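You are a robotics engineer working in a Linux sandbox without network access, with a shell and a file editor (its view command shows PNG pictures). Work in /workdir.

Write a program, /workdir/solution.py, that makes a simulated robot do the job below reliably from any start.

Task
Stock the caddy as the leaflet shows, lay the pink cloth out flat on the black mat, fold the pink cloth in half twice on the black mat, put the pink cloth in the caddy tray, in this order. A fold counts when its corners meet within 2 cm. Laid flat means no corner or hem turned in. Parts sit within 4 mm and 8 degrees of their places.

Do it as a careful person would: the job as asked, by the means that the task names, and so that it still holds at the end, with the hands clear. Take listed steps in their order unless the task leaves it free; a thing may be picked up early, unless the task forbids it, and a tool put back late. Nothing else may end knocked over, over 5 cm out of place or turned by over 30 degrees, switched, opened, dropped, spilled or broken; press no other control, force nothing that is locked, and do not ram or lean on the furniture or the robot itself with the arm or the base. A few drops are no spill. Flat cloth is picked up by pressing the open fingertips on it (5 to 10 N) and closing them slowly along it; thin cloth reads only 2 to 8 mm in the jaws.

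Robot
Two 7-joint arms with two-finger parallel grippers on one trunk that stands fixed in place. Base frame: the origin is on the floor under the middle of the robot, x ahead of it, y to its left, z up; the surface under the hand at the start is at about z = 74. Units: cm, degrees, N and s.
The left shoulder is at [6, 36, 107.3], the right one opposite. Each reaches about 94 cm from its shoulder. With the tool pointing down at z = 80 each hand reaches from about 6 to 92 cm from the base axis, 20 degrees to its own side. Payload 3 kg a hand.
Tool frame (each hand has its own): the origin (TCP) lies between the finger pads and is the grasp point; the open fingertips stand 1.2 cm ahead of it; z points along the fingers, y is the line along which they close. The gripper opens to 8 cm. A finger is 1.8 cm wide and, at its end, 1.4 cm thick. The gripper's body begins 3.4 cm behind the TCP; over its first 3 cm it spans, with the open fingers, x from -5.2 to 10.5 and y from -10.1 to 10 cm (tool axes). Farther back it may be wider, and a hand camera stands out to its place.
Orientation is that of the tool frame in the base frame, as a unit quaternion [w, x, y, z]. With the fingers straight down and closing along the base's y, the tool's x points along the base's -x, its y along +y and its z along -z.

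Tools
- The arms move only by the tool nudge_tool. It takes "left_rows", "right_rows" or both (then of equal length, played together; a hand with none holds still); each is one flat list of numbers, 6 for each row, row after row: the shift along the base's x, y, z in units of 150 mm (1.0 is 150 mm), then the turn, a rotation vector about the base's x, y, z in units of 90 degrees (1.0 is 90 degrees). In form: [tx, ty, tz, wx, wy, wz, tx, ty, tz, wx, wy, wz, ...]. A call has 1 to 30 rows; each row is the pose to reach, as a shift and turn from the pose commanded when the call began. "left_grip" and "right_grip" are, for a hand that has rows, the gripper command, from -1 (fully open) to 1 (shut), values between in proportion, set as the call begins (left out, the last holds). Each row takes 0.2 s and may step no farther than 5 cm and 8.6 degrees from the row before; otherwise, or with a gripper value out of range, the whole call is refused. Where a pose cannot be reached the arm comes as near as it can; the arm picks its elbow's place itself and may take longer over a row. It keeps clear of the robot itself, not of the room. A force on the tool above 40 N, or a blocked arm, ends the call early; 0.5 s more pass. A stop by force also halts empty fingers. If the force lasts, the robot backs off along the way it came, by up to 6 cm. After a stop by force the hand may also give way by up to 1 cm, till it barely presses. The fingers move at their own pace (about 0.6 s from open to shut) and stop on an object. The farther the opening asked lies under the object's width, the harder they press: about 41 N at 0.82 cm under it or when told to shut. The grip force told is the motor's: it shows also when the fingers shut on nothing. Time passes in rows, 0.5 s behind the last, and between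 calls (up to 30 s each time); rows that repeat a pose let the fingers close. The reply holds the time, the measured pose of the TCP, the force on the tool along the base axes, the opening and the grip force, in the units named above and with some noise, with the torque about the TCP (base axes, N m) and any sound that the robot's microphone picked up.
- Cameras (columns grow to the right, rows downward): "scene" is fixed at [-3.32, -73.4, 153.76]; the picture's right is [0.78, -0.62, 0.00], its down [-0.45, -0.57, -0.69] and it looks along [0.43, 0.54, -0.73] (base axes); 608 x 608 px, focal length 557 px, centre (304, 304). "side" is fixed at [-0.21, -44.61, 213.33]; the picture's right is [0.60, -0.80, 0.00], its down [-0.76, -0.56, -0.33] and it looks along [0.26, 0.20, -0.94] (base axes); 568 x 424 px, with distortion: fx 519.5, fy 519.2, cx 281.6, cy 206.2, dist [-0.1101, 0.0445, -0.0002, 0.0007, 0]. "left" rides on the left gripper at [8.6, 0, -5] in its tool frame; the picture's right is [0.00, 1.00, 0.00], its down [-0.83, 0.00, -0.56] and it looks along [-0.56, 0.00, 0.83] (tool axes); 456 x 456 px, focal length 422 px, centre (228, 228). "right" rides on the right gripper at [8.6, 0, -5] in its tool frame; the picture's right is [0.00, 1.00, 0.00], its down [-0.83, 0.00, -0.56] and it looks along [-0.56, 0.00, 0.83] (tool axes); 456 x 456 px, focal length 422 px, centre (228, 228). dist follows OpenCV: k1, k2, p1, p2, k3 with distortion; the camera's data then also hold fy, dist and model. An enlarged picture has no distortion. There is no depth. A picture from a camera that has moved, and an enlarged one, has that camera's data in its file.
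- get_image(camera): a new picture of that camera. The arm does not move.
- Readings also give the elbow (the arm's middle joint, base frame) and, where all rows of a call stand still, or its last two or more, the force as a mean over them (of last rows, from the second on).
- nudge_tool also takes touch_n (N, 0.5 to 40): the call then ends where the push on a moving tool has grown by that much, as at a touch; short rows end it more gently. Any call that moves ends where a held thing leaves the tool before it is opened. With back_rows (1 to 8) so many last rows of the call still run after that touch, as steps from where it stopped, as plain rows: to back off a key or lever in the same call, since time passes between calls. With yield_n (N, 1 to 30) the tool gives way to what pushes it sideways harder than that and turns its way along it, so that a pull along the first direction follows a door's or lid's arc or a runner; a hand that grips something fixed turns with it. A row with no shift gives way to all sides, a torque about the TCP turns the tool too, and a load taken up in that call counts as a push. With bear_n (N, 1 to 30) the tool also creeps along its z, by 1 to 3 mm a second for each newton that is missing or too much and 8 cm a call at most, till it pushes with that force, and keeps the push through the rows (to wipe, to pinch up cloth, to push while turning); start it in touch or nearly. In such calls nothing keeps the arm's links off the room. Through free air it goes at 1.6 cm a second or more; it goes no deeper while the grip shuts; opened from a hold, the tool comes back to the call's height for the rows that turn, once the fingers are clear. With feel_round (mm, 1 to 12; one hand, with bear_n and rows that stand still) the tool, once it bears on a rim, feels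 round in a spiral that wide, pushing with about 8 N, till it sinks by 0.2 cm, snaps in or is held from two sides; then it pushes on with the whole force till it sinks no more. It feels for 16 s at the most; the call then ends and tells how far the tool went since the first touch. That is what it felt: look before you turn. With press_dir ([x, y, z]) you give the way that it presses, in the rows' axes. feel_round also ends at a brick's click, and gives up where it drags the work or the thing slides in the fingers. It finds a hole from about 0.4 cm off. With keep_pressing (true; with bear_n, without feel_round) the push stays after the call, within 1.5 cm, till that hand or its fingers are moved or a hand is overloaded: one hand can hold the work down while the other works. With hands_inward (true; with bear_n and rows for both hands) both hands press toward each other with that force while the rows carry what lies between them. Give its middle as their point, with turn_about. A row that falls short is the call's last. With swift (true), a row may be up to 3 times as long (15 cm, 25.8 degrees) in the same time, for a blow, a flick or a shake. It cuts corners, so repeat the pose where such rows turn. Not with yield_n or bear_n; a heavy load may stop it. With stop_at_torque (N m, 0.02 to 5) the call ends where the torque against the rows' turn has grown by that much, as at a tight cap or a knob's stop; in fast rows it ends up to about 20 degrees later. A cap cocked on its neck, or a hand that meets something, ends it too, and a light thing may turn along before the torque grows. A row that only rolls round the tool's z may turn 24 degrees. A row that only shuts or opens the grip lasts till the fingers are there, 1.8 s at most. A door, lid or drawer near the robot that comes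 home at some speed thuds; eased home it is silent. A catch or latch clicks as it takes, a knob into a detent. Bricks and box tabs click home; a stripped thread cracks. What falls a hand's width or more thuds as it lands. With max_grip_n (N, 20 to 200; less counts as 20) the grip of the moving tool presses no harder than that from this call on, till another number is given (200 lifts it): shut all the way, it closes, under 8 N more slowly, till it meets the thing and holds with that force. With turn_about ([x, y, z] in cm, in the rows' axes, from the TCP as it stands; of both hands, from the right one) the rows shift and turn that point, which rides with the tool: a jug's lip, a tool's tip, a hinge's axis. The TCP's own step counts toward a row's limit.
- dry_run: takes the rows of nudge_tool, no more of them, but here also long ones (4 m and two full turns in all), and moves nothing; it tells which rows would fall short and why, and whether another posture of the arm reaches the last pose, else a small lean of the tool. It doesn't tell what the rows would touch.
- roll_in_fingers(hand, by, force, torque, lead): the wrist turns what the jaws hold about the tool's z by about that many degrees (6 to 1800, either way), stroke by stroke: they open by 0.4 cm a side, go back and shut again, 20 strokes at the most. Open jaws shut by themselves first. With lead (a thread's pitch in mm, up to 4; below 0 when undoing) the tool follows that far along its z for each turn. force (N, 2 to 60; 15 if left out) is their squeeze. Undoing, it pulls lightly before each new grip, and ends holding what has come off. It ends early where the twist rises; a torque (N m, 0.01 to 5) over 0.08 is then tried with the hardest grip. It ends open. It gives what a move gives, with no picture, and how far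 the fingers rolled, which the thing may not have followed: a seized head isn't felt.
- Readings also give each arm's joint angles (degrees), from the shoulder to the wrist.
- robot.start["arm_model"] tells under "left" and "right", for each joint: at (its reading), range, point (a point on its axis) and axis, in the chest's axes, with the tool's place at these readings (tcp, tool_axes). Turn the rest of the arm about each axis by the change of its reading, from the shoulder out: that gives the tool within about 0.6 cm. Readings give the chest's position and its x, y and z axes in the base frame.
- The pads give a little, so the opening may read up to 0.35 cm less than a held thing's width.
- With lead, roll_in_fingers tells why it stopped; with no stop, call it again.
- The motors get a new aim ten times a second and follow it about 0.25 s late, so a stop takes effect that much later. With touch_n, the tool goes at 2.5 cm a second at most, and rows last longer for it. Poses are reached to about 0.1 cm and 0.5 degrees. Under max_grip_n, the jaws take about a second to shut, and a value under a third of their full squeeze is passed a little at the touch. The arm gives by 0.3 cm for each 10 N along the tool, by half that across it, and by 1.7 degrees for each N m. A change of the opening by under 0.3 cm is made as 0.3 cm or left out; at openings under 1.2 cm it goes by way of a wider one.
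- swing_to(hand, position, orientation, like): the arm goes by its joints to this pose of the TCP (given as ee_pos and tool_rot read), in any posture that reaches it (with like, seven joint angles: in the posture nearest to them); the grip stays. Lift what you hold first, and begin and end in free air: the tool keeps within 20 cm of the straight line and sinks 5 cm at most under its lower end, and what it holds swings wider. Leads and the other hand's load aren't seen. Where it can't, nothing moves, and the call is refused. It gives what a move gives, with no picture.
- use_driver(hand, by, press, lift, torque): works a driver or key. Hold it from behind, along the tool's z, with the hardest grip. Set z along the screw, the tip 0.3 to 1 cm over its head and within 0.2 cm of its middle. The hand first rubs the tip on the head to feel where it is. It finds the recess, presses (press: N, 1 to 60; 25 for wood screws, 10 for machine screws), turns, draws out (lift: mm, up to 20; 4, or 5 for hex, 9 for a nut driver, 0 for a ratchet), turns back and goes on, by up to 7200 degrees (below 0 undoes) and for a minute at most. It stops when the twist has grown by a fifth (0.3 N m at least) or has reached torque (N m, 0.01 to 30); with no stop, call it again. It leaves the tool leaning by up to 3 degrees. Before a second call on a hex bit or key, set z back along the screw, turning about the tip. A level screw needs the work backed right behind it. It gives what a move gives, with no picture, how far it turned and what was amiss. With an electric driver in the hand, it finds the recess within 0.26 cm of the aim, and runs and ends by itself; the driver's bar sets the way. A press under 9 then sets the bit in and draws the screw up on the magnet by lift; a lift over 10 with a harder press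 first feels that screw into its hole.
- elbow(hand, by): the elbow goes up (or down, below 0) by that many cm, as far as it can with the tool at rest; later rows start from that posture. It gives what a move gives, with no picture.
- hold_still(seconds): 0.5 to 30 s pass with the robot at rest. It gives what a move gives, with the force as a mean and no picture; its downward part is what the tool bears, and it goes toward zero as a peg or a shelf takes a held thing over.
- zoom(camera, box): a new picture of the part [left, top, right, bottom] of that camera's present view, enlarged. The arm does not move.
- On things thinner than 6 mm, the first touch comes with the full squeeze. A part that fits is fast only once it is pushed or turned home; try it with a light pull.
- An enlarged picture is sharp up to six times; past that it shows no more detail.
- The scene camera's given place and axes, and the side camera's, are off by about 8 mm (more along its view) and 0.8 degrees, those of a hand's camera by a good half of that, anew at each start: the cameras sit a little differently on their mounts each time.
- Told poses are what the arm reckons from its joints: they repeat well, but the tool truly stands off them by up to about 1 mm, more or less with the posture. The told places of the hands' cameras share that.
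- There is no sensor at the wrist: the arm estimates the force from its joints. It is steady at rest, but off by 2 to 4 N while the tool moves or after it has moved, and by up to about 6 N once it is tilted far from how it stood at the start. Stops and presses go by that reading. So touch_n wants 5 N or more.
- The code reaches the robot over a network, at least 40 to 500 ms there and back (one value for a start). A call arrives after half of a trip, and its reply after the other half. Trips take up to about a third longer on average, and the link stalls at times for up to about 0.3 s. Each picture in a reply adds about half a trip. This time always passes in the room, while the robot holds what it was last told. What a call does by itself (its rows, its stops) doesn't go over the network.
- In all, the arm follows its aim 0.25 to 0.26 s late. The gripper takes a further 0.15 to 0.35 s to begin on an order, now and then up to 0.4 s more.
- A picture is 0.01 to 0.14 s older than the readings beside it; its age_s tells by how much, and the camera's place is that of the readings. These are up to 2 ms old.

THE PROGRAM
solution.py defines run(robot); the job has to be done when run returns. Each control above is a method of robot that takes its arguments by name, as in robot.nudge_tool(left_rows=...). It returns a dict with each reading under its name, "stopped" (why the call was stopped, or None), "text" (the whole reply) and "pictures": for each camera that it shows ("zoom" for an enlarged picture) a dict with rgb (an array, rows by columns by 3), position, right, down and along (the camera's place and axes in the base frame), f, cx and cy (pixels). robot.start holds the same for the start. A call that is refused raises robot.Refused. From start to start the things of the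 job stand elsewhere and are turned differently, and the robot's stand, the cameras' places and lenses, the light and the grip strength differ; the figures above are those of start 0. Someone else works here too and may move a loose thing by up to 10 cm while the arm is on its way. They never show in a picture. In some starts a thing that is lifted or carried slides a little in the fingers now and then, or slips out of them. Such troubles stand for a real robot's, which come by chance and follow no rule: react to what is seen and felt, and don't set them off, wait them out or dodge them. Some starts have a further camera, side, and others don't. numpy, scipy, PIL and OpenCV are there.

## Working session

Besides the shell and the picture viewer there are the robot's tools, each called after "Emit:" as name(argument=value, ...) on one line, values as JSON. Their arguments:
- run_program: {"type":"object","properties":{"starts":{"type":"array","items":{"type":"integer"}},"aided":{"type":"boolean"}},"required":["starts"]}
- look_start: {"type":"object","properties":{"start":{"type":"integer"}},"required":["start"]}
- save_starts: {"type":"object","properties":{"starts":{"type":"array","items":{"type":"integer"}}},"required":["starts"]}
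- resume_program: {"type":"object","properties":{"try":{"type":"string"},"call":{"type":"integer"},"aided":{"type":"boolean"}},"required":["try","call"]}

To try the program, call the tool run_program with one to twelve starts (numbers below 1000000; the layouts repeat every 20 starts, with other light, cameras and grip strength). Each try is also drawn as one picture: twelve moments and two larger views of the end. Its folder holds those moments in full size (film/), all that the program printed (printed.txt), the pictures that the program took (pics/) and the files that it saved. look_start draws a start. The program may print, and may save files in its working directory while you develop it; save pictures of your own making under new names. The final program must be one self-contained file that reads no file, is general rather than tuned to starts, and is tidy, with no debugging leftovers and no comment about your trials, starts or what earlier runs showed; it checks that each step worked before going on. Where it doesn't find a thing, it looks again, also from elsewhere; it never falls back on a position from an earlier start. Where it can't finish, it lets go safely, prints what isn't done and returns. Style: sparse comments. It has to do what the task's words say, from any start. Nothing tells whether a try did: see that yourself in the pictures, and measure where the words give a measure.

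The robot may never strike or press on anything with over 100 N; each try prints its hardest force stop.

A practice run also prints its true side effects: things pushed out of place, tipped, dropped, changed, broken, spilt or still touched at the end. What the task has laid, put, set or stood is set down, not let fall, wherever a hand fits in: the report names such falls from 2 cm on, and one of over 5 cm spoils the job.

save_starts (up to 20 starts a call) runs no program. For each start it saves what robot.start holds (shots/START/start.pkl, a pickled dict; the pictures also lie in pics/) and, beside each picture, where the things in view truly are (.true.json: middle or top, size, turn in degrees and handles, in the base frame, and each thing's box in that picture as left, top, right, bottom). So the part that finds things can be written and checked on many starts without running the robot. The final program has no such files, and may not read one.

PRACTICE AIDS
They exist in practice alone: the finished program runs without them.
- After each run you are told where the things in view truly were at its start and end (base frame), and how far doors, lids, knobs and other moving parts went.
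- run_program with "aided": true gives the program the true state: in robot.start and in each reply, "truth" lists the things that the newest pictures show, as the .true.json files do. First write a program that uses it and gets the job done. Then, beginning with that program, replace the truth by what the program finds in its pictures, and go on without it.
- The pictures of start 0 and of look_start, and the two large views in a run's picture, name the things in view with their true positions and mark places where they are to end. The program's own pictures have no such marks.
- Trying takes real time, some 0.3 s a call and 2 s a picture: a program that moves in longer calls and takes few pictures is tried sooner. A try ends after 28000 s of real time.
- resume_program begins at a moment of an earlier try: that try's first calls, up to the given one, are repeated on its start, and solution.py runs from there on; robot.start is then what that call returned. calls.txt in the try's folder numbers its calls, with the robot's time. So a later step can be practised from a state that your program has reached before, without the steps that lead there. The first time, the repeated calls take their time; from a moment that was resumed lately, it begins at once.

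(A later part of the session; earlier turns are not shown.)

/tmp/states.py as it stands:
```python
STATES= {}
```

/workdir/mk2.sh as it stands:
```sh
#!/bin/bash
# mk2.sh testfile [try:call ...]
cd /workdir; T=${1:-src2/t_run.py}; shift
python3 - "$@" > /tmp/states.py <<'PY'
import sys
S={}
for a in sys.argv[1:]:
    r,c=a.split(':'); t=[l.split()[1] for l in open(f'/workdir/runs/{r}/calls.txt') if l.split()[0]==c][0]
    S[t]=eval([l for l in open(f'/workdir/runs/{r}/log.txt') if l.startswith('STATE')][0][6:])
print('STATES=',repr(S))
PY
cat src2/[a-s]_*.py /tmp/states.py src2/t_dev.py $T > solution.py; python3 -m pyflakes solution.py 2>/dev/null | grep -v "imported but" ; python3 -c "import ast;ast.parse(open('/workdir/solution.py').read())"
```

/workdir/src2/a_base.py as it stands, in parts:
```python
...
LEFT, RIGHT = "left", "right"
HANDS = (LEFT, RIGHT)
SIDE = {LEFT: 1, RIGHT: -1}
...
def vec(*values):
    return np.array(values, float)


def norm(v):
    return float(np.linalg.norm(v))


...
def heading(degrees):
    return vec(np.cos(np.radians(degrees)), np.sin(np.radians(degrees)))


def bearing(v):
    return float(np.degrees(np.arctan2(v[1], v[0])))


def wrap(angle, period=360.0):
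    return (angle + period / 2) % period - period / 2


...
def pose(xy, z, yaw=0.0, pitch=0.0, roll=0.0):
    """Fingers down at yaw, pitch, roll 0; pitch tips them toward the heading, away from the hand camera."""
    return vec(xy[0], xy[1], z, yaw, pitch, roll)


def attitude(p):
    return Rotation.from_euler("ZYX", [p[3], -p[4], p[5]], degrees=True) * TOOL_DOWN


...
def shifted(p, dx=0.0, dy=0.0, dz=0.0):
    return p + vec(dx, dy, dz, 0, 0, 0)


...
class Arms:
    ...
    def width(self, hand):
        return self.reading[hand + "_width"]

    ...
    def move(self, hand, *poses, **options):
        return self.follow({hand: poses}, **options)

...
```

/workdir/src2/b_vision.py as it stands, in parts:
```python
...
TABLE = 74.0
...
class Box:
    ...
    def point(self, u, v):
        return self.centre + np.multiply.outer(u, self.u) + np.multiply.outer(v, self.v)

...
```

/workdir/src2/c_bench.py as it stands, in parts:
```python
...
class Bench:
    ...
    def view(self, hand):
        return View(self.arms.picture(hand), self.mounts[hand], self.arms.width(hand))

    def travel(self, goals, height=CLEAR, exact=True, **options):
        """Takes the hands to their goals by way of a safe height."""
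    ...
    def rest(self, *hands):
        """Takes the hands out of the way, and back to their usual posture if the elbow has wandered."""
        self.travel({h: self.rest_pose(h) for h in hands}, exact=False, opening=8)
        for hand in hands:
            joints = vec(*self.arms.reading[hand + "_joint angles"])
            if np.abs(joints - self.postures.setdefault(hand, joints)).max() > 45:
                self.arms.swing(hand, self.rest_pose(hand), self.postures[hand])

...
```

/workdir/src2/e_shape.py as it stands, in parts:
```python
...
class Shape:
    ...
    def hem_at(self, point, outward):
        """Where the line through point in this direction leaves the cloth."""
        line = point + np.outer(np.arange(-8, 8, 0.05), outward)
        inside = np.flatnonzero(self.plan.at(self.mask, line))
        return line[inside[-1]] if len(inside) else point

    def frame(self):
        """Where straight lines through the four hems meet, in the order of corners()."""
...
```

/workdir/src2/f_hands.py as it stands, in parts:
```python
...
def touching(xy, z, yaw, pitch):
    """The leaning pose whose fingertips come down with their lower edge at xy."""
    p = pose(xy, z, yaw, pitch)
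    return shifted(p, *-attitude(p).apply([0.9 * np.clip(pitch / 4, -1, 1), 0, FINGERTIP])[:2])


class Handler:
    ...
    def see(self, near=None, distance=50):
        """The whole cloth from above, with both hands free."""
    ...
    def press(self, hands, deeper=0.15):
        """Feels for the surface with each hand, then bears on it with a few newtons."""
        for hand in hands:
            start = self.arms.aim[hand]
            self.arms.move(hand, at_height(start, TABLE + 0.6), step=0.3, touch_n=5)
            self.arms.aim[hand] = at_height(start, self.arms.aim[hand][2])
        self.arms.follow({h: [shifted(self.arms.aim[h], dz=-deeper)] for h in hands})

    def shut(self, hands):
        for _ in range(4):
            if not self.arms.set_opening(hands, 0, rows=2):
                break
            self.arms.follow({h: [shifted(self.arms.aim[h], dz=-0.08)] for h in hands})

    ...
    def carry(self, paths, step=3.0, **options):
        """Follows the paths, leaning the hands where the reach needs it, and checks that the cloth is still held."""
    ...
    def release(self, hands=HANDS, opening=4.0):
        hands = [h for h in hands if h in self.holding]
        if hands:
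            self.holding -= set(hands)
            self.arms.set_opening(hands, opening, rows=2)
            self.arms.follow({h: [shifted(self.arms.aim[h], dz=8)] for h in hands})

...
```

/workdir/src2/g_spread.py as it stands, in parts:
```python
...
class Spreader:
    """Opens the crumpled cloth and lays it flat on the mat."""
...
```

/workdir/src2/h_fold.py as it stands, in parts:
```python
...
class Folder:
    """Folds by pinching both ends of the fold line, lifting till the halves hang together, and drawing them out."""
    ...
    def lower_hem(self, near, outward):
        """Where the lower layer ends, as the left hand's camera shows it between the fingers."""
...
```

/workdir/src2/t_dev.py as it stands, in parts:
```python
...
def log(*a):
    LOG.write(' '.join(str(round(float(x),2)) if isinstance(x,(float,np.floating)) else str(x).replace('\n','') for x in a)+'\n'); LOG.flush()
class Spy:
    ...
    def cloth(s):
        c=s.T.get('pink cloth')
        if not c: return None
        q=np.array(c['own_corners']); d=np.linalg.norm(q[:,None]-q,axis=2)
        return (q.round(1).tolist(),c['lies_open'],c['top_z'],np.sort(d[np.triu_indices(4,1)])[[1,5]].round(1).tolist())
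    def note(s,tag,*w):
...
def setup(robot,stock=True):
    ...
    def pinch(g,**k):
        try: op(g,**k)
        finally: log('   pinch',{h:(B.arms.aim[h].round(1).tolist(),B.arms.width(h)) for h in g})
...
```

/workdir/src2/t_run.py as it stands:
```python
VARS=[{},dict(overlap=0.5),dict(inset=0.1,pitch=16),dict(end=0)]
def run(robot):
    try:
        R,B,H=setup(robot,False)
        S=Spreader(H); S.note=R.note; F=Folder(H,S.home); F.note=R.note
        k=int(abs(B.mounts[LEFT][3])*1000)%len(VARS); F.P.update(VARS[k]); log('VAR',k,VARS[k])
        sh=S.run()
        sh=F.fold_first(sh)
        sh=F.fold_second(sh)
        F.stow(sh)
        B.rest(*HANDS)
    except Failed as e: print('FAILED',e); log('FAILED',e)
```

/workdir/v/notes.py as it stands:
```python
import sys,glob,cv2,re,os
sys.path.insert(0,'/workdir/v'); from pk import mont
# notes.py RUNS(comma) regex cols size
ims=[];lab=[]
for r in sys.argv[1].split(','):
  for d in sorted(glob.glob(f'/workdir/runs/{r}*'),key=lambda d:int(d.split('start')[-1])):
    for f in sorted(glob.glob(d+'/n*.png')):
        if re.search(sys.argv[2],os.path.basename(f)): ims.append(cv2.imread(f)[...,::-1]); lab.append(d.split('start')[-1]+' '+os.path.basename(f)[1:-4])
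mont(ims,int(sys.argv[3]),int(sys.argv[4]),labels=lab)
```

```bash
cd /workdir; for s in 0 1 2 3 5 6 9 11 12 13 16; do echo "== $s"; grep -E "VAR|fold1|fold2|tray|\] [0-9]+ (z|level|inside|scooped)|FAILED|!" runs/063_start$s/log.txt | sed -E 's/\[\[[-0-9. ]+\] +\[[-0-9. ]+\] +\[[-0-9. ]+\] +\[[-0-9. ]+\]\]//' | cut -c1-230; done
```

```text
== 0
   ! limit 15.7 right [4.0, -32.0, 4.0, 173.0, 3.0, 39.0, -55.0] [35.0, -32.0, 93.0, 60.0, 0.0, 0.0]
VAR 1 {'overlap': 0.5}
[106] 232 fold1 area 0.499  [29.5 15.2 30.1 14.8] [0.  0.  0.6 0.5] | ([[31.3, 0.4, 74.4], [31.5, 0.5, 74.6], [61.0, 0.3, 74.8], [60.9, 0.0, 74.5]], 0.52, 75.4, [0.4, 29.7])
   ! 255.3 stopped in row 1 (right hand): the force on the tool passed its limit at 40
[129] 270 inside 75.51 | ([[31.4, -0.2, 74.4], [32.1, -0.6, 74.7], [60.7, -0.4, 75.0], [60.9, -0.2, 74.6]], 0.48, 78.1, [0.9, 29.5])
[131] 273 z 75.7 | ([[31.4, -0.2, 74.4], [32.2, -0.6, 74.7], [60.7, -0.4, 75.0], [60.9, -0.2, 74.6]], 0.48, 78.1, [0.9, 29.5])
[134] 280 level 0.22 0.18 | ([[32.7, 0.6, 74.4], [33.3, 0.2, 74.6], [58.9, 1.0, 74.9], [59.0, 1.2, 74.6]], 0.45, 78.6, [0.7, 26.3])
[141] 298 fold2 area 0.256  [15.6 15.6 15.2 14.5] [0.8 0.3 0.2 0.1] | ([[50.9, 1.8, 74.9], [50.6, 0.3, 74.4], [51.5, 1.7, 75.3], [51.4, 1.6, 75.0]], 0.26, 77.0, [0.5, 1.9])
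[154] 320 scooped 0.37 | ([[51.8, 1.5, 74.8], [50.6, 0.3, 74.4], [51.8, 1.6, 75.0], [52.2, 1.4, 74.9]], 0.22, 77.4, [0.4, 2.0])
[161] 341 tray area 0.251 | ([[57.2, -39.4, 76.0], [55.9, -39.2, 74.8], [56.7, -39.6, 75.9], [58.6, -41.1, 75.8]], 0.26, 78.4, [1.4, 3.4])
== 1
VAR 3 {'end': 0}
[147] 341 fold1 area 0.498  [29.7 15.1 29.8 14.9] [0.  0.  0.5 0.3] | ([[41.3, 0.2, 74.8], [41.5, 0.4, 74.8], [71.1, 0.5, 74.7], [71.0, -0.1, 74.4]], 0.51, 75.7, [0.7, 29.8])
[162] 372 inside 75.49 | ([[41.4, -0.5, 74.7], [42.2, -0.7, 74.8], [70.5, -0.4, 74.7], [71.0, -0.5, 74.4]], 0.47, 78.2, [0.8, 29.6])
[164] 375 z 75.68 | ([[41.4, -0.5, 74.7], [42.2, -0.7, 74.8], [70.5, -0.4, 74.7], [71.0, -0.5, 74.4]], 0.47, 78.2, [0.8, 29.6])
[167] 380 level 0.23 0.23 | ([[43.2, 0.4, 74.8], [43.9, 0.2, 74.8], [69.0, 0.6, 74.7], [69.5, 0.4, 74.4]], 0.45, 78.8, [0.7, 26.3])
[174] 398 fold2 area 0.257  [15.  15.6 15.7 14.5] [0.2 0.4 0.5 0.2] | ([[61.6, -0.1, 74.4], [59.9, -0.1, 74.4], [61.6, 0.5, 74.9], [62.1, 0.1, 74.5]], 0.27, 76.2, [0.8, 2.2])
[188] 430 scooped 0.72 | ([[61.5, 0.0, 74.4], [59.9, -0.1, 74.4], [61.2, 0.7, 74.8], [62.1, 0.2, 74.5]], 0.23, 77.4, [0.9, 2.2])
[195] 451 tray area 0.257 | ([[65.4, -37.0, 74.8], [63.7, -37.1, 74.8], [64.7, -36.1, 75.3], [65.9, -36.9, 74.9]], 0.27, 76.7, [1.2, 2.2])
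== 2
VAR 2 {'inset': 0.1, 'pitch': 16}
   ! limit 89.0 left [17.0, 15.0, 29.0, 84.0, -7.0, 83.0, 116.0] [53.0, -6.0, 119.0, 70.0, 0.0, 0.0]
[161] 334 fold1 area 0.502  [29.7 15.1 29.9 15. ] [0.  0.  0.5 0.5] | ([[76.1, 15.5, 74.5], [46.6, 15.8, 74.5], [46.2, 15.6, 74.4], [75.9, 15.1, 74.4]], 0.52, 75.4, [0.5, 29.9])
[176] 363 inside 75.5 | ([[75.8, 14.3, 74.6], [47.0, 14.5, 74.5], [46.6, 14.4, 74.4], [75.8, 14.5, 74.4]], 0.47, 78.0, [0.4, 29.2])
[178] 365 z 75.66 | ([[75.8, 14.3, 74.6], [47.0, 14.6, 74.5], [46.6, 14.4, 74.4], [75.8, 14.5, 74.4]], 0.47, 78.0, [0.5, 29.2])
[181] 369 level 0.19 0.34 | ([[74.3, 15.3, 74.5], [48.1, 15.1, 74.5], [47.8, 14.9, 74.4], [74.2, 15.5, 74.4]], 0.45, 78.6, [0.4, 26.5])
[188] 384 fold2 area 0.263  [15.4 15.6 15.6 14.9] [0.1 0.  0.6 0.1] | ([[63.4, 16.0, 74.8], [61.7, 16.3, 74.5], [63.4, 15.6, 74.4], [63.8, 15.6, 74.5]], 0.26, 76.2, [0.6, 2.2])
   ! 407.4 stopped in row 1 (right hand): the held thing left the tool; the commanded 
[201] 408 scooped 0.31 | ([[63.6, 16.1, 74.7], [61.7, 16.2, 74.7], [63.8, 15.7, 74.4], [64.2, 15.7, 74.5]], 0.23, 78.4, [0.5, 2.6])
[208] 428 tray area 0.244 | ([[71.1, -23.1, 74.9], [69.2, -26.2, 75.0], [69.0, -23.9, 74.8], [72.8, -24.8, 74.8]], 0.26, 78.0, [2.3, 3.9])
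== 3
VAR 1 {'overlap': 0.5}
[112] 223 fold1 area 0.512  [29.8 15.2 30.9 15.2] [0.  0.  0.6 0.7] | ([[50.8, 20.2, 74.6], [80.3, 20.3, 74.4], [80.8, 20.5, 74.9], [51.5, 20.6, 74.5]], 0.51, 75.6, [0.8, 30.0])
[128] 254 inside 75.62 | ([[50.9, 19.6, 74.6], [80.2, 20.0, 74.4], [79.9, 19.5, 75.0], [52.0, 19.6, 74.6]], 0.48, 78.3, [1.1, 29.3])
[130] 257 z 75.8 | ([[50.9, 19.6, 74.6], [80.2, 20.0, 74.4], [79.9, 19.5, 75.0], [52.0, 19.6, 74.6]], 0.48, 78.3, [1.1, 29.3])
[133] 261 level 0.27 0.22 | ([[52.7, 20.7, 74.6], [78.8, 20.7, 74.4], [78.2, 20.7, 75.0], [54.4, 20.9, 74.4]], 0.44, 79.1, [1.7, 26.1])
[142] 277 fold2 area 0.265  [15.6 16.1 16.3 14.1] [0.4 0.6 1.  0.5] | ([[66.2, 20.6, 74.4], [66.3, 20.4, 74.4], [65.5, 20.9, 74.9], [61.5, 21.5, 74.8]], 0.26, 77.5, [0.9, 4.9])
[155] 303 scooped 0.83 | ([[66.5, 20.7, 74.4], [66.8, 20.5, 74.4], [66.1, 21.1, 74.7], [61.6, 21.6, 74.8]], 0.24, 77.3, [0.6, 5.3])
[162] 323 tray area 0.274 | ([[72.6, -33.9, 74.8], [81.0, -26.4, 74.4], [77.0, -17.9, 75.0], [74.9, -20.3, 74.9]], 0.27, 80.7, [8.6, 16.6])
== 5
VAR 2 {'inset': 0.1, 'pitch': 16}
   ! 216.1 stopped in row 1 (left hand): the force on the tool passed its limit at 40 
   ! 218.2 stopped in row 2 (left hand): the force on the tool passed its limit at 40 
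[196] 426 fold1 area 0.498  [29.6 15.  30.  15. ] [0.  0.  0.5 0.5] | ([[36.3, 25.3, 74.4], [36.5, 25.7, 74.5], [65.9, 25.7, 74.5], [65.9, 25.3, 74.4]], 0.51, 75.5, [0.5, 29.6])
[211] 456 inside 75.58 | ([[36.6, 24.2, 74.4], [37.0, 24.4, 74.6], [65.4, 24.3, 74.6], [65.6, 24.4, 74.4]], 0.47, 78.2, [0.5, 29.0])
[213] 458 z 75.73 | ([[36.6, 24.2, 74.4], [37.0, 24.4, 74.6], [65.4, 24.3, 74.6], [65.6, 24.4, 74.4]], 0.47, 78.2, [0.5, 29.0])
[216] 462 level 0.21 0.3 | ([[37.8, 24.9, 74.4], [38.3, 25.1, 74.5], [64.0, 25.2, 74.6], [64.1, 25.3, 74.4]], 0.45, 78.4, [0.5, 26.3])
[223] 480 fold2 area 0.256  [15.1 15.4 15.3 15. ] [0.  0.  0.3 0.2] | ([[56.3, 25.6, 74.4], [54.7, 26.1, 74.4], [56.8, 25.7, 74.7], [56.9, 25.6, 74.5]], 0.26, 76.5, [0.6, 2.3])
[237] 509 scooped 0.42 | ([[56.6, 25.6, 74.4], [54.7, 26.1, 74.4], [56.9, 25.6, 74.7], [57.4, 25.6, 74.5]], 0.23, 77.7, [0.5, 2.7])
[244] 530 tray area 0.249 | ([[56.7, -12.9, 74.8], [56.4, -11.6, 75.4], [59.8, -11.4, 75.5], [61.3, -12.3, 74.8]], 0.26, 77.6, [1.9, 5.0])
== 6
VAR 2 {'inset': 0.1, 'pitch': 16}
[143] 321 fold1 area 0.498  [29.7 15.  30.1 14.8] [0.  0.  0.4 0.5] | ([[41.1, -4.7, 74.4], [41.6, -4.5, 74.5], [70.7, -4.4, 75.6], [70.7, -4.6, 74.4]], 0.51, 75.6, [1.2, 29.6])
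[158] 351 inside 75.52 | ([[41.4, -6.0, 74.4], [41.9, -5.7, 74.6], [70.1, -5.8, 75.6], [70.5, -5.5, 74.4]], 0.47, 78.1, [1.3, 29.1])
[160] 353 z 75.7 | ([[41.4, -6.0, 74.4], [41.9, -5.7, 74.6], [70.1, -5.8, 75.6], [70.5, -5.5, 74.4]], 0.47, 78.1, [1.3, 29.1])
FAILED the cloth slipped out of the fingers
== 9
VAR 1 {'overlap': 0.5}
[133] 342 fold1 area 0.506  [29.7 15.2 30.1 15.1] [0.  0.  0.4 0.6] | ([[36.2, 15.4, 74.4], [36.4, 15.6, 74.4], [65.8, 15.3, 75.5], [65.4, 15.2, 74.4]], 0.51, 75.6, [1.2, 29.6])
[148] 373 inside 75.55 | ([[36.4, 14.7, 74.4], [37.1, 14.4, 74.7], [65.0, 14.4, 75.4], [65.4, 14.9, 74.4]], 0.48, 78.2, [1.2, 29.0])
[150] 376 z 75.72 | ([[36.4, 14.7, 74.4], [37.1, 14.4, 74.7], [65.0, 14.4, 75.4], [65.4, 14.9, 74.4]], 0.48, 78.2, [1.2, 29.0])
[153] 381 level 0.23 0.19 | ([[38.2, 16.0, 74.4], [39.1, 15.8, 74.7], [62.8, 16.1, 75.0], [63.3, 16.2, 74.4]], 0.44, 79.2, [1.0, 25.1])
[160] 401 fold2 area 0.260  [15.4 15.8 15.7 14.2] [0.2 0.2 0.3 0.2] | ([[56.4, 15.2, 74.6], [54.0, 16.0, 74.5], [56.1, 15.7, 75.4], [55.8, 15.7, 74.5]], 0.26, 76.4, [0.9, 2.5])
[173] 429 scooped 0.4 | ([[56.6, 15.2, 74.7], [54.1, 16.0, 74.5], [56.2, 15.8, 75.6], [55.8, 15.7, 74.6]], 0.22, 78.0, [1.1, 2.6])
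[180] 452 tray area 0.258 | ([[63.0, -26.1, 75.1], [60.0, -23.8, 75.1], [61.8, -24.8, 76.0], [62.7, -25.7, 75.1]], 0.26, 77.6, [1.6, 3.8])
== 11
VAR 3 {'end': 0}
[112] 232 fold1 area 0.506  [29.6 15.1 30.3 15.2] [0.  0.  0.4 0.4] | ([[36.2, 5.2, 74.6], [65.7, 5.0, 74.5], [65.7, 5.5, 75.6], [36.5, 5.7, 74.6]], 0.51, 75.6, [1.2, 29.5])
   ! 256.8 stopped in row 5 (left hand): the force on the tool passed its limit at 40 
[127] 260 inside 75.56 | ([[36.4, 4.5, 74.7], [65.6, 4.6, 74.6], [64.9, 4.3, 75.8], [37.1, 4.4, 74.9]], 0.47, 78.2, [1.4, 29.2])
[129] 262 z 75.72 | ([[36.4, 4.5, 74.7], [65.6, 4.6, 74.6], [64.9, 4.3, 75.8], [37.1, 4.4, 74.9]], 0.47, 78.2, [1.4, 29.2])
[132] 266 level 0.19 0.22 | ([[38.0, 5.3, 74.7], [64.1, 5.5, 74.6], [63.4, 5.2, 75.7], [38.8, 5.2, 74.9]], 0.45, 78.8, [1.3, 26.1])
[139] 283 fold2 area 0.263  [15.2 15.7 16.  14.7] [0.3 0.6 0.5 0.2] | ([[56.3, 4.8, 74.4], [56.7, 5.5, 74.8], [56.8, 5.3, 76.0], [54.7, 5.3, 74.6]], 0.26, 76.5, [1.2, 2.5])
[152] 306 scooped 0.81 | ([[56.4, 4.8, 74.4], [56.9, 5.6, 74.7], [56.8, 5.5, 75.9], [54.8, 5.3, 74.4]], 0.23, 78.0, [1.2, 2.5])
[159] 326 tray area 0.236 | ([[58.6, -38.9, 75.4], [61.2, -45.6, 75.2], [59.7, -32.1, 75.2], [59.2, -35.1, 75.4]], 0.23, 80.2, [3.8, 13.6])
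== 12
VAR 2 {'inset': 0.1, 'pitch': 16}
   ! limit 160.5 right [4.0, -9.0, 12.0, 170.0, 5.0, 19.0, -39.0] [37.0, -28.0, 85.0, 50.0, 0.0, 0.0]
   ! 237.9 stopped in row 1 (right hand): the force on the tool passed its limit at 40
   ! 248.0 stopped in row 1 (right hand): the force on the tool passed its limit at 40
   ! limit 269.5 right [-6.0, -10.0, 19.0, 170.0, 9.0, 21.0, -86.0] [37.0, -31.0, 85.0, 90.0, -0.0, 2.0]
[165] 376 fold1 area 0.501  [29.8 15.1 29.8 15.1] [0.  0.  0.3 0.3] | ([[36.3, -14.7, 74.4], [36.4, -14.5, 74.5], [66.1, -14.7, 74.7], [65.9, -15.1, 74.6]], 0.5, 75.5, [0.5, 29.8])
   ! limit 385.0 right [-6.0, 24.0, 15.0, 142.0, 38.0, 16.0, -119.0] [51.0, -29.0, 77.0, 90.0, 16.0, 0.0]
   ! 402.0 stopped in row 1 (right hand): the force on the tool passed its limit at 40
   ! limit 402.0 right [-7.0, 26.0, 16.0, 142.0, 38.0, 14.0, -119.0] [51.0, -29.0, 76.0, 90.0, 15.0, 0.0]
   ! limit 421.6 right [-8.0, 26.0, 16.0, 142.0, 38.0, 14.0, -120.0] [51.0, -29.0, 76.0, 90.0, 15.0, 0.0]
[192] 436 inside 75.54 | ([[36.6, -15.7, 74.4], [36.8, -15.6, 74.5], [65.5, -16.0, 74.8], [65.7, -16.0, 74.7]], 0.48, 77.9, [0.2, 29.1])
[194] 440 z 75.72 | ([[36.6, -15.7, 74.4], [36.8, -15.6, 74.5], [65.5, -16.0, 74.8], [65.7, -16.0, 74.7]], 0.48, 77.9, [0.2, 29.1])
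[197] 445 level 0.23 0.36 | ([[37.8, -14.9, 74.4], [38.1, -14.8, 74.5], [63.9, -15.0, 74.8], [64.2, -15.0, 74.6]], 0.45, 78.8, [0.4, 26.4])
[204] 463 fold2 area 0.257  [15.2 15.2 15.4 15.1] [0.  0.  0.  0.7] | ([[56.0, -14.1, 74.4], [51.9, -13.8, 74.4], [56.9, -14.1, 74.8], [57.1, -14.4, 74.7]], 0.27, 76.4, [1.0, 5.2])
[217] 494 scooped 0.85 | ([[55.8, -14.1, 74.4], [51.9, -13.8, 74.4], [56.6, -14.1, 74.7], [56.9, -14.3, 74.6]], 0.23, 77.3, [0.9, 5.0])
[224] 516 tray area 0.253 | ([[60.8, -52.9, 74.8], [58.2, -53.3, 75.2], [59.9, -51.9, 74.8], [63.2, -54.2, 75.4]], 0.27, 77.4, [2.2, 5.1])
== 13
VAR 0 {}
   ! 204.9 stopped in row 1 (right hand): the force on the tool passed its limit at 40
   ! limit 262.3 right [-127.0, -49.0, 145.0, 112.0, 62.0, 18.0, -117.0] [68.0, -21.0, 77.0, 90.0, 0.0, -18.0]
   ! reach 312.4 {'left': ([38.0, -11.0, 77.0, 2.0, 15.0, 0.0], [38.0, -9.0, 91.0, 1.0, 14.0, 0.0], 47, [-45.1, -59.6, 98.5, 126.7, 63.7, 52.8, 18.8]), 'right': ([65.0, -10.0, 77.0, 2.0, 0.0, 0.0], [65.0, -10.0, 91.0, 2.0, -0.0, -
FAILED the hand did not get to its place: out of reach
== 16
VAR 3 {'end': 0}
   ! 42.6 stopped in row 1 (left hand): the force on the tool passed its limit at 40 
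   ! 45.0 stopped in row 1 (left hand): the force on the tool passed its limit at 40 
[148] 316 fold1 area 0.501  [30.  15.2 29.6 15. ] [0.  0.  0.5 0.3] | ([[41.3, 10.6, 74.4], [71.1, 10.0, 74.4], [70.8, 10.3, 74.5], [41.5, 10.8, 74.5]], 0.51, 75.4, [0.4, 29.8])
[163] 342 inside 75.54 | ([[41.5, 9.7, 74.4], [70.9, 9.5, 74.4], [70.3, 9.2, 74.6], [42.4, 9.2, 74.6]], 0.47, 78.2, [1.0, 29.4])
[165] 344 z 75.72 | ([[41.5, 9.7, 74.4], [70.9, 9.5, 74.4], [70.3, 9.2, 74.6], [42.4, 9.2, 74.6]], 0.47, 78.2, [1.0, 29.4])
[168] 348 level 0.25 0.2 | ([[42.9, 10.3, 74.4], [69.3, 10.4, 74.4], [68.9, 10.0, 74.6], [44.1, 10.0, 74.6]], 0.46, 79.2, [1.3, 26.4])
[175] 366 fold2 area 0.264  [15.2 16.1 15.6 15. ] [0.1 0.8 0.4 0.5] | ([[61.4, 9.6, 74.4], [61.8, 10.5, 74.5], [61.2, 10.7, 74.8], [59.7, 10.0, 74.4]], 0.27, 76.2, [1.0, 2.2])
   ! 390.0 stopped in row 1 (right hand): the held thing left the tool; the commanded 
[189] 391 scooped 0.35 | ([[61.3, 9.7, 74.4], [61.7, 10.7, 74.5], [60.7, 10.7, 74.9], [59.6, 10.1, 74.4]], 0.23, 78.0, [1.1, 2.2])
[196] 412 tray area 0.248 | ([[66.0, -27.4, 74.8], [66.7, -26.5, 74.8], [64.9, -25.9, 74.9], [62.7, -27.7, 74.9]], 0.26, 78.3, [1.9, 4.2])
```

```bash
cd /workdir
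cat > src2/t_x.py <<'E'
def lay2(H,R,middle,direction,way):
    A=H.arms; held={h:A.aim[h] for h in HANDS}
    across=vec(-direction[1],direction[0]); span=held[LEFT][:2]-held[RIGHT][:2]; across*=np.sign(across@span); turn=wrap(bearing(across)-bearing(span))
    H.carry({h:[shifted(p,dz=9)] for h,p in held.items()},step=2); R.note('up')
    for s,z,roll in way:
        g={}
        for h,p in held.items():
            sg=np.sign(heading(p[3]+90)@-direction)
            g[h]=[pose(middle+SIDE[h]*across*norm(span)/2+s*direction,TABLE+z,p[3]+turn,p[4],sg*roll)]
        H.carry(g,step=1.5); R.note(f's{s} z{z} r{roll}',A.aim[LEFT][:3],attitude(A.aim[LEFT]).apply([0,0,1]))
def run(robot):
    try:
        R,B,H=setup(robot,False); A=B.arms; u,v=B.mat.u,B.mat.v
        H.holding={LEFT,RIGHT}
        WAY=((-15,20.2,0),(-15,17,0),(-10,15.2,0),(-5,11.2,0),(1,5.7,0),(5,3.7,0),(6.5,2.9,0))
        lay2(H,R,B.mat.point(-3,1.8),-u,WAY)
        H.release(); R.note('released')
        B.rest(RIGHT)
        c=B.mat.point(-3,9)
        for yaw,xy in ((-90,c),(-135,c+7*u)):
            p=pose(xy-heading(yaw)*9,TABLE+9,yaw,15); B.travel({LEFT:p},exact=False,opening=8); R.note('side',B.view(LEFT))
    except Failed as e: print('FAILED',e); log('FAILED',e)
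E
./mk2.sh src2/t_x.py 063_start5:216; sed -n 214,218p runs/063_start5/calls.txt | cut -c1-150
```

```text
214 460.6 s nudge_tool
215 462.4 s nudge_tool
216 462.6 s get_image
217 466.3 s nudge_tool
218 471.4 s nudge_tool
```

Emit:
resume_program(try="063_start5", call=216, aided=true)

```text
start 5: the program ran to its end; ended at 488 s after 15 calls; force stops 2, the hardest at 40 N; side effects: none; picture: runs/064_start5/film.png
truly, at the start (base frame, cm): spray bottle middle [42.3, -40.8, 79.7], turned -155.0 degrees; glue stick middle [36.9, -26.8, 78.6], turned 97.0 degrees; oil dropper middle [34.4, -11.1, 78.4], turned -117.0 degrees; tube of nozzle needles middle [40.9, -14.7, 78.3], turned -114.0 degrees; pink cloth middle [55.7, 44.9, 76.2], its own corners [[45.7, 39.8, 74.1], [56.1, 42.7, 74.1], [61.4, 56.4, 74.1], [56.1, 37.4, 74.1]], 20% lying open; black mat top [53.2, 17.0, 74.3], turned -90.0 degrees; caddy tray top [54.7, -19.5, 74.7], turned -90.0 degrees; cleaning caddy middle [54.7, -16.8, 75.6], turned -90.0 degrees; test cube middle [92.1, -31.7, 75.5], turned -81.0 degrees; leaflet middle [87.1, 12.9, 87.3], turned -94.0 degrees
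truly, at the end (base frame, cm): spray bottle middle [42.3, -40.8, 79.7], turned -155.0 degrees; glue stick middle [36.9, -26.8, 78.6], turned 97.0 degrees; oil dropper middle [34.4, -11.1, 78.4], turned -117.0 degrees; tube of nozzle needles middle [40.9, -14.7, 78.3], turned -114.0 degrees; pink cloth middle [49.5, 18.5, 74.8], its own corners [[56.4, 25.4, 74.4], [54.8, 26.1, 74.4], [56.8, 25.6, 74.6], [56.9, 25.4, 74.5]], 26% lying open; black mat top [53.2, 17.0, 74.3], turned -90.0 degrees; caddy tray top [54.7, -19.5, 74.7], turned -90.0 degrees; leaflet middle [87.1, 12.9, 87.3], turned -94.0 degrees
```

```bash
cd /workdir; r=$(ls runs | tail -1); cut -c1-220 runs/$r/log.txt | tail -n +2; rm -f v/m.png; python3 v/notes.py $r side 2 700
```

```text
[1] 464 up | ([[45.3, 25.7, 74.4], [46.0, 25.9, 74.6], [57.1, 25.8, 74.5], [56.9, 25.7, 74.4]], 0.22, 87.2, [0.8, 11.8])
[2] 467 s-15 z20.2 r0 [65.  25.9 94.2] [ 0.  0. -1.] | ([[63.9, 25.7, 79.7], [64.4, 26.2, 81.3], [67.0, 26.1, 80.4], [66.5, 25.5, 79.6]], 0.09, 94.8, [1.7, 3.2])
[3] 469 s-15 z17 r0 [65.  25.9 91. ] [ 0.  0. -1.] | ([[63.7, 25.6, 76.4], [64.3, 26.3, 78.1], [66.9, 26.0, 77.2], [66.5, 25.5, 76.4]], 0.08, 91.5, [1.9, 3.3])
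[4] 470 s-10 z15.2 r0 [60.  25.9 89.2] [ 0.  0. -1.] | ([[58.3, 25.6, 74.7], [58.9, 26.4, 76.4], [61.6, 26.1, 75.4], [61.1, 25.6, 74.7]], 0.08, 89.8, [2.0, 3.4])
[5] 472 s-5 z11.2 r0 [55.  25.9 85.2] [ 0.  0. -1.] | ([[58.4, 25.7, 74.4], [55.3, 26.4, 74.6], [61.1, 26.1, 74.4], [60.4, 25.7, 74.5]], 0.16, 85.9, [2.0, 5.8])
[6] 474 s1 z5.7 r0 [49.  25.9 79.7] [ 0.  0. -1.] | ([[58.4, 25.7, 74.4], [55.3, 26.3, 74.7], [61.0, 25.9, 74.4], [60.4, 25.7, 74.5]], 0.25, 80.3, [2.0, 5.7])
[7] 475 s5 z3.7 r0 [45.  25.9 77.7] [ 0.  0. -1.] | ([[57.1, 25.5, 74.4], [55.2, 26.2, 74.5], [58.0, 25.6, 74.6], [58.1, 25.4, 74.4]], 0.24, 78.3, [0.9, 3.0])
[8] 476 s6.5 z2.9 r0 [43.5 25.9 76.9] [ 0.  0. -1.] | ([[56.4, 25.4, 74.4], [54.7, 26.1, 74.4], [56.8, 25.7, 74.6], [56.9, 25.5, 74.5]], 0.25, 77.6, [0.5, 2.3])
[10] 479 released | ([[56.4, 25.4, 74.4], [54.8, 26.1, 74.4], [56.8, 25.6, 74.6], [56.9, 25.4, 74.5]], 0.26, 76.5, [0.5, 2.2])
[13] 485 side | ([[56.4, 25.4, 74.4], [54.8, 26.1, 74.4], [56.8, 25.6, 74.6], [56.9, 25.4, 74.5]], 0.26, 76.5, [0.5, 2.2])
[15] 488 side | ([[56.4, 25.4, 74.4], [54.8, 26.1, 74.4], [56.8, 25.6, 74.6], [56.9, 25.4, 74.5]], 0.26, 76.5, [0.5, 2.2])
```

View /workdir/v/m.png

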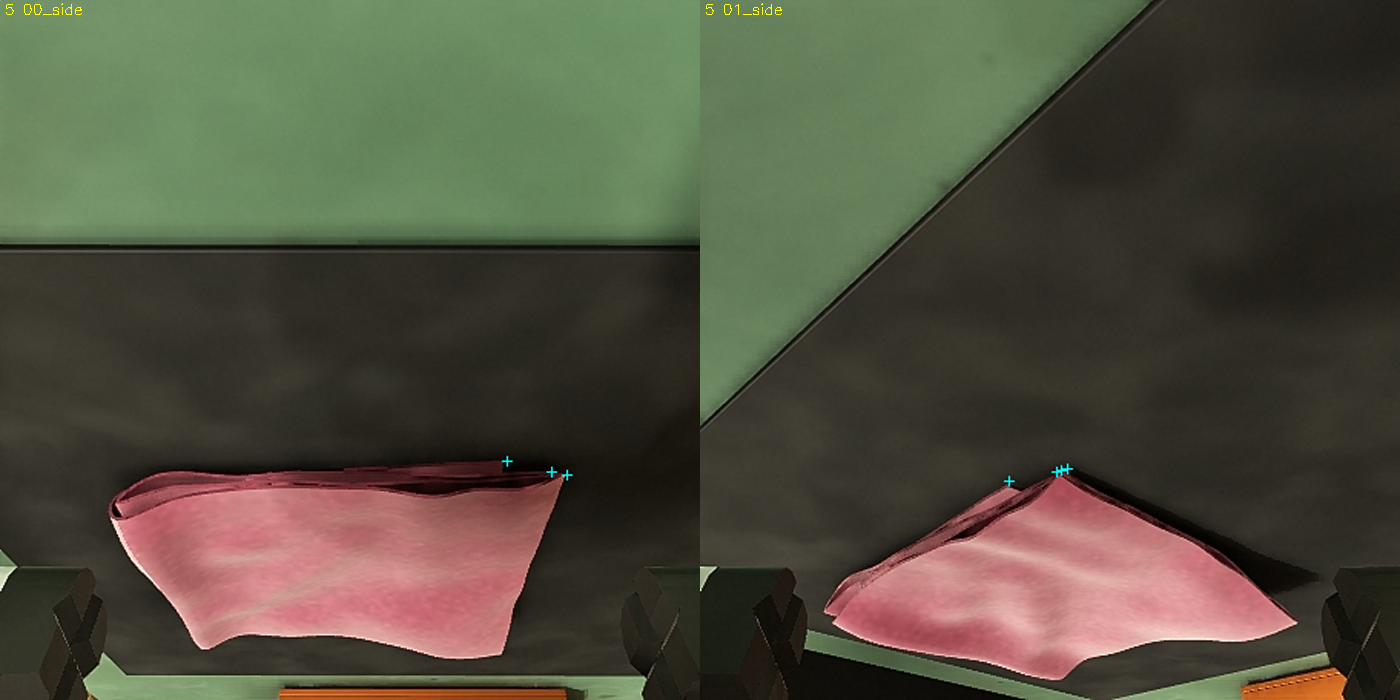

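```bash
cd /workdir; for r in $(ls runs | sed -n '/^05[1-8]/p;/^06[01]/p'); do echo "== $r"; grep -E "fold2|FAILED" runs/$r/log.txt | sed -E 's/\[\[[-0-9. ]+\] +\[[-0-9. ]+\] +\[[-0-9. ]+\] +\[[-0-9. ]+\]\]//' | cut -c1-200; done
```

```text
== 051_start0
== 052_start0
== 053_start0
== 054_start0
== 055_start9
[32] 369 fold2 area 0.328 [20.8 20.3] | ([[55.7, 3.7, 74.4], [57.2, 14.7, 74.7], [57.3, 14.9, 74.9], [62.2, 3.1, 75.5]], 0.33, 78.7)
== 056_start9
[21] 357 fold2 area 0.270 [17.7 16.7] | ([[63.3, 12.1, 74.7], [61.7, 12.3, 74.4], [61.0, 13.5, 74.4], [63.8, 12.8, 75.9]], 0.26, 78.1)
== 057_start9
[26] 363 fold2 area 0.326 [20.6 19.6] | ([[55.3, 3.3, 74.4], [57.0, 15.0, 74.4], [57.4, 15.3, 74.5], [62.6, 5.0, 74.4]], 0.32, 78.3)
== 058_start9
[31] 367 fold2 area 0.266 [16.1 16. ] | ([[56.6, 16.5, 74.5], [56.0, 14.6, 74.4], [57.4, 15.0, 76.1], [56.6, 14.1, 74.7]], 0.26, 77.1)
== 060_start9
FAILED the cloth slipped out of the fingers
== 061_start9
FAILED out of reach
```

```bash
cd /workdir
cat > src2/t_x.py <<'E'
def lay2(H,R,middle,direction,way):
    A=H.arms; held={h:A.aim[h] for h in HANDS}
    across=vec(-direction[1],direction[0]); span=held[LEFT][:2]-held[RIGHT][:2]; across*=np.sign(across@span); turn=wrap(bearing(across)-bearing(span))
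    H.carry({h:[shifted(p,dz=9)] for h,p in held.items()},step=2)
    for part in (way[:1],way[1:]):
        g={h:[pose(middle+SIDE[h]*across*norm(span)/2+s*direction,TABLE+z,p[3]+turn,p[4],np.sign(heading(p[3]+90)@-direction)*roll) for s,z,roll in part] for h,p in held.items()}
        H.carry(g,step=1.5)
        if len(part)==1:
            q=np.array(R.T['pink cloth']['own_corners']); log('HANG len',(A.aim[LEFT][2]-q[:,2])[ORDER],'v',(q[:,1]-A.aim[LEFT][1])[ORDER],'u',(q[:,0]-A.aim[LEFT][0])[ORDER],A.width(LEFT),A.width(RIGHT))
            R.note('hang',H.bench.view(LEFT))
ORDER=[1,0,3,2]
def run(robot):
    try:
        R,B,H=setup(robot,False); A=B.arms; u,v=B.mat.u,B.mat.v
        S=Spreader(H); F=Folder(H,S.home); F.note=R.note
        sh=H.see(B.mat.point(0,2),42); R.note('fold1',sh)
        a,b,c,d=fr=sh.frame(); yaw=bearing(b-a+c-d)+90; out=heading(yaw)
        fold=sh.hem_at(fr.mean(0)-7.5*out,-out)+P['bias']*u
        B.rest(LEFT)
        H.pinch({RIGHT:touching(fold+P['inset']*out+P['rb']*u,0,yaw,P['pitch'])},opening=P['ro'],lift=0.1)
        g=A.aim[RIGHT]
        B.travel({LEFT:pose(fold+17.5*out,TABLE+3.5,yaw-180,6)},opening=P['lo'])
        H.carry({RIGHT:[pose(g,g[2]+P['dz'],yaw+P['ry'],P['tip'])]},step=1.0)
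        hem=F.lower_hem(fold+13.5*out,out)
        o=touching(hem+0.7*out,TABLE+2.6,yaw-180,P['lp']) if P['lp'] else pose(hem+1.6*out,TABLE+2.6,yaw-180)
        A.move(LEFT,o); H.press([LEFT],-0.6); o[2]=A.aim[LEFT][2]-0.25; A.move(LEFT,o)
        A.move(LEFT,shifted(o,*(-0.7-P['overlap'])*out),step=0.4); R.note('inside',B.view(LEFT))
        H.press([LEFT]); log('z',A.aim[LEFT][2]+0.15-o[2]+0.35)
        if P['down']: H.carry({RIGHT:[pose(g,g[2]+P['down'][0],yaw,P['down'][1])]},step=1.0); R.note('down',B.view(LEFT))
        H.shut([LEFT]); H.holding.add(LEFT); R.note('shut',B.view(LEFT),A.width(LEFT),A.width(RIGHT))
        H.carry({LEFT:[shifted(A.aim[LEFT],dz=2)],RIGHT:[pose(g,g[2]+2,yaw,P['end'])]},step=1)
        R.note('level',B.view(LEFT))
        lay2(H,R,B.mat.point(-3,1.8),-u,P['way'])
        H.release(); q=np.array(R.T['pink cloth']['own_corners']); log('LAID',(q-q.mean(0))[ORDER].T,R.cloth()[3])
        B.rest(RIGHT)
        p=pose(B.mat.point(-3,18),TABLE+9,-90,15); B.travel({LEFT:p},exact=False,opening=8); R.note('side',B.view(LEFT))
    except Failed as e: print('FAILED',e); log('FAILED',e)
P=dict(bias=0,rb=0,ry=0,inset=0.1,pitch=16,ro=5,lo=4.5,dz=2,tip=22,lp=0,overlap=0.8,down=None,end=10,
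 way=((-15,20.2,0),(-15,17,0),(-10,15.2,0),(-5,11.2,0),(1,5.7,0),(5,3.7,0),(6.5,2.9,0)))
E
cat > x.sh <<'E'
#!/bin/bash
# x.sh try:call 'python dict update'
cd /workdir; cp src2/t_x.py /tmp/x.py; echo "P.update($2); log('P',dict($2))" >> /tmp/x.py; ./mk2.sh /tmp/x.py $1
E
cat > xs.sh <<'E'
#!/bin/bash
cd /workdir; n=${1:-1}; rs=$(ls runs | tail -$n); for r in $rs; do echo "== $r"; grep -E "^P |HANG|LAID|FAILED|!|^z|pinch|shut|fold1" runs/$r/log.txt | cut -c1-200; done; rm -f v/m.png; python3 v/notes.py $(echo $rs | tr ' ' ',') "${2:-inside|down|shut|level|hang|side}" ${3:-6} ${4:-300}; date
E
chmod +x x.sh xs.sh; ./x.sh 050_start9:121 "down=(0.1,10)"
```

```text
(no output)
```

Emit:
resume_program(try="050_start9", call=121, aided=true)

```text
start 9: the program ran to its end; ended at 375 s after 35 calls; force stops 0; side effects: none; picture: runs/065_start9/film.png
truly, at the start (base frame, cm): spray bottle middle [45.2, -51.1, 79.7], turned 44.0 degrees; glue stick middle [40.4, -20.5, 78.6], turned -13.0 degrees; oil dropper middle [38.7, -30.4, 78.4], turned -101.0 degrees; tube of nozzle needles middle [36.0, -20.5, 78.3], turned -120.0 degrees; pink cloth middle [58.5, 40.2, 76.4], its own corners [[49.0, 34.3, 74.1], [60.3, 38.2, 74.1], [64.1, 51.3, 74.1], [58.3, 34.5, 74.8]], 19% lying open; black mat top [53.2, 7.0, 74.3], turned -90.0 degrees; caddy tray top [54.7, -29.5, 74.7], turned -90.0 degrees; cleaning caddy middle [54.7, -26.8, 75.6], turned -90.0 degrees
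truly, at the end (base frame, cm): spray bottle middle [45.2, -51.1, 79.7], turned 44.0 degrees; glue stick middle [40.4, -20.5, 78.6], turned -13.0 degrees; oil dropper middle [38.7, -30.4, 78.4], turned -101.0 degrees; tube of nozzle needles middle [36.0, -20.5, 78.3], turned -120.0 degrees; pink cloth middle [49.7, 8.5, 74.7], its own corners [[56.1, 15.4, 74.5], [56.1, 15.5, 74.4], [57.1, 15.4, 76.0], [56.8, 15.0, 74.5]], 25% lying open; black mat top [53.2, 7.0, 74.3], turned -90.0 degrees; caddy tray top [54.7, -29.5, 74.7], turned -90.0 degrees; leaflet middle [87.5, 6.8, 87.3], turned -101.0 degrees; cleaning caddy middle [54.7, -26.8, 75.6], turned -90.0 degrees
```

```bash
cd /workdir && ./x.sh 050_start9:121 "ry=-4,down=(2,22)"
```

```text
(no output)
```

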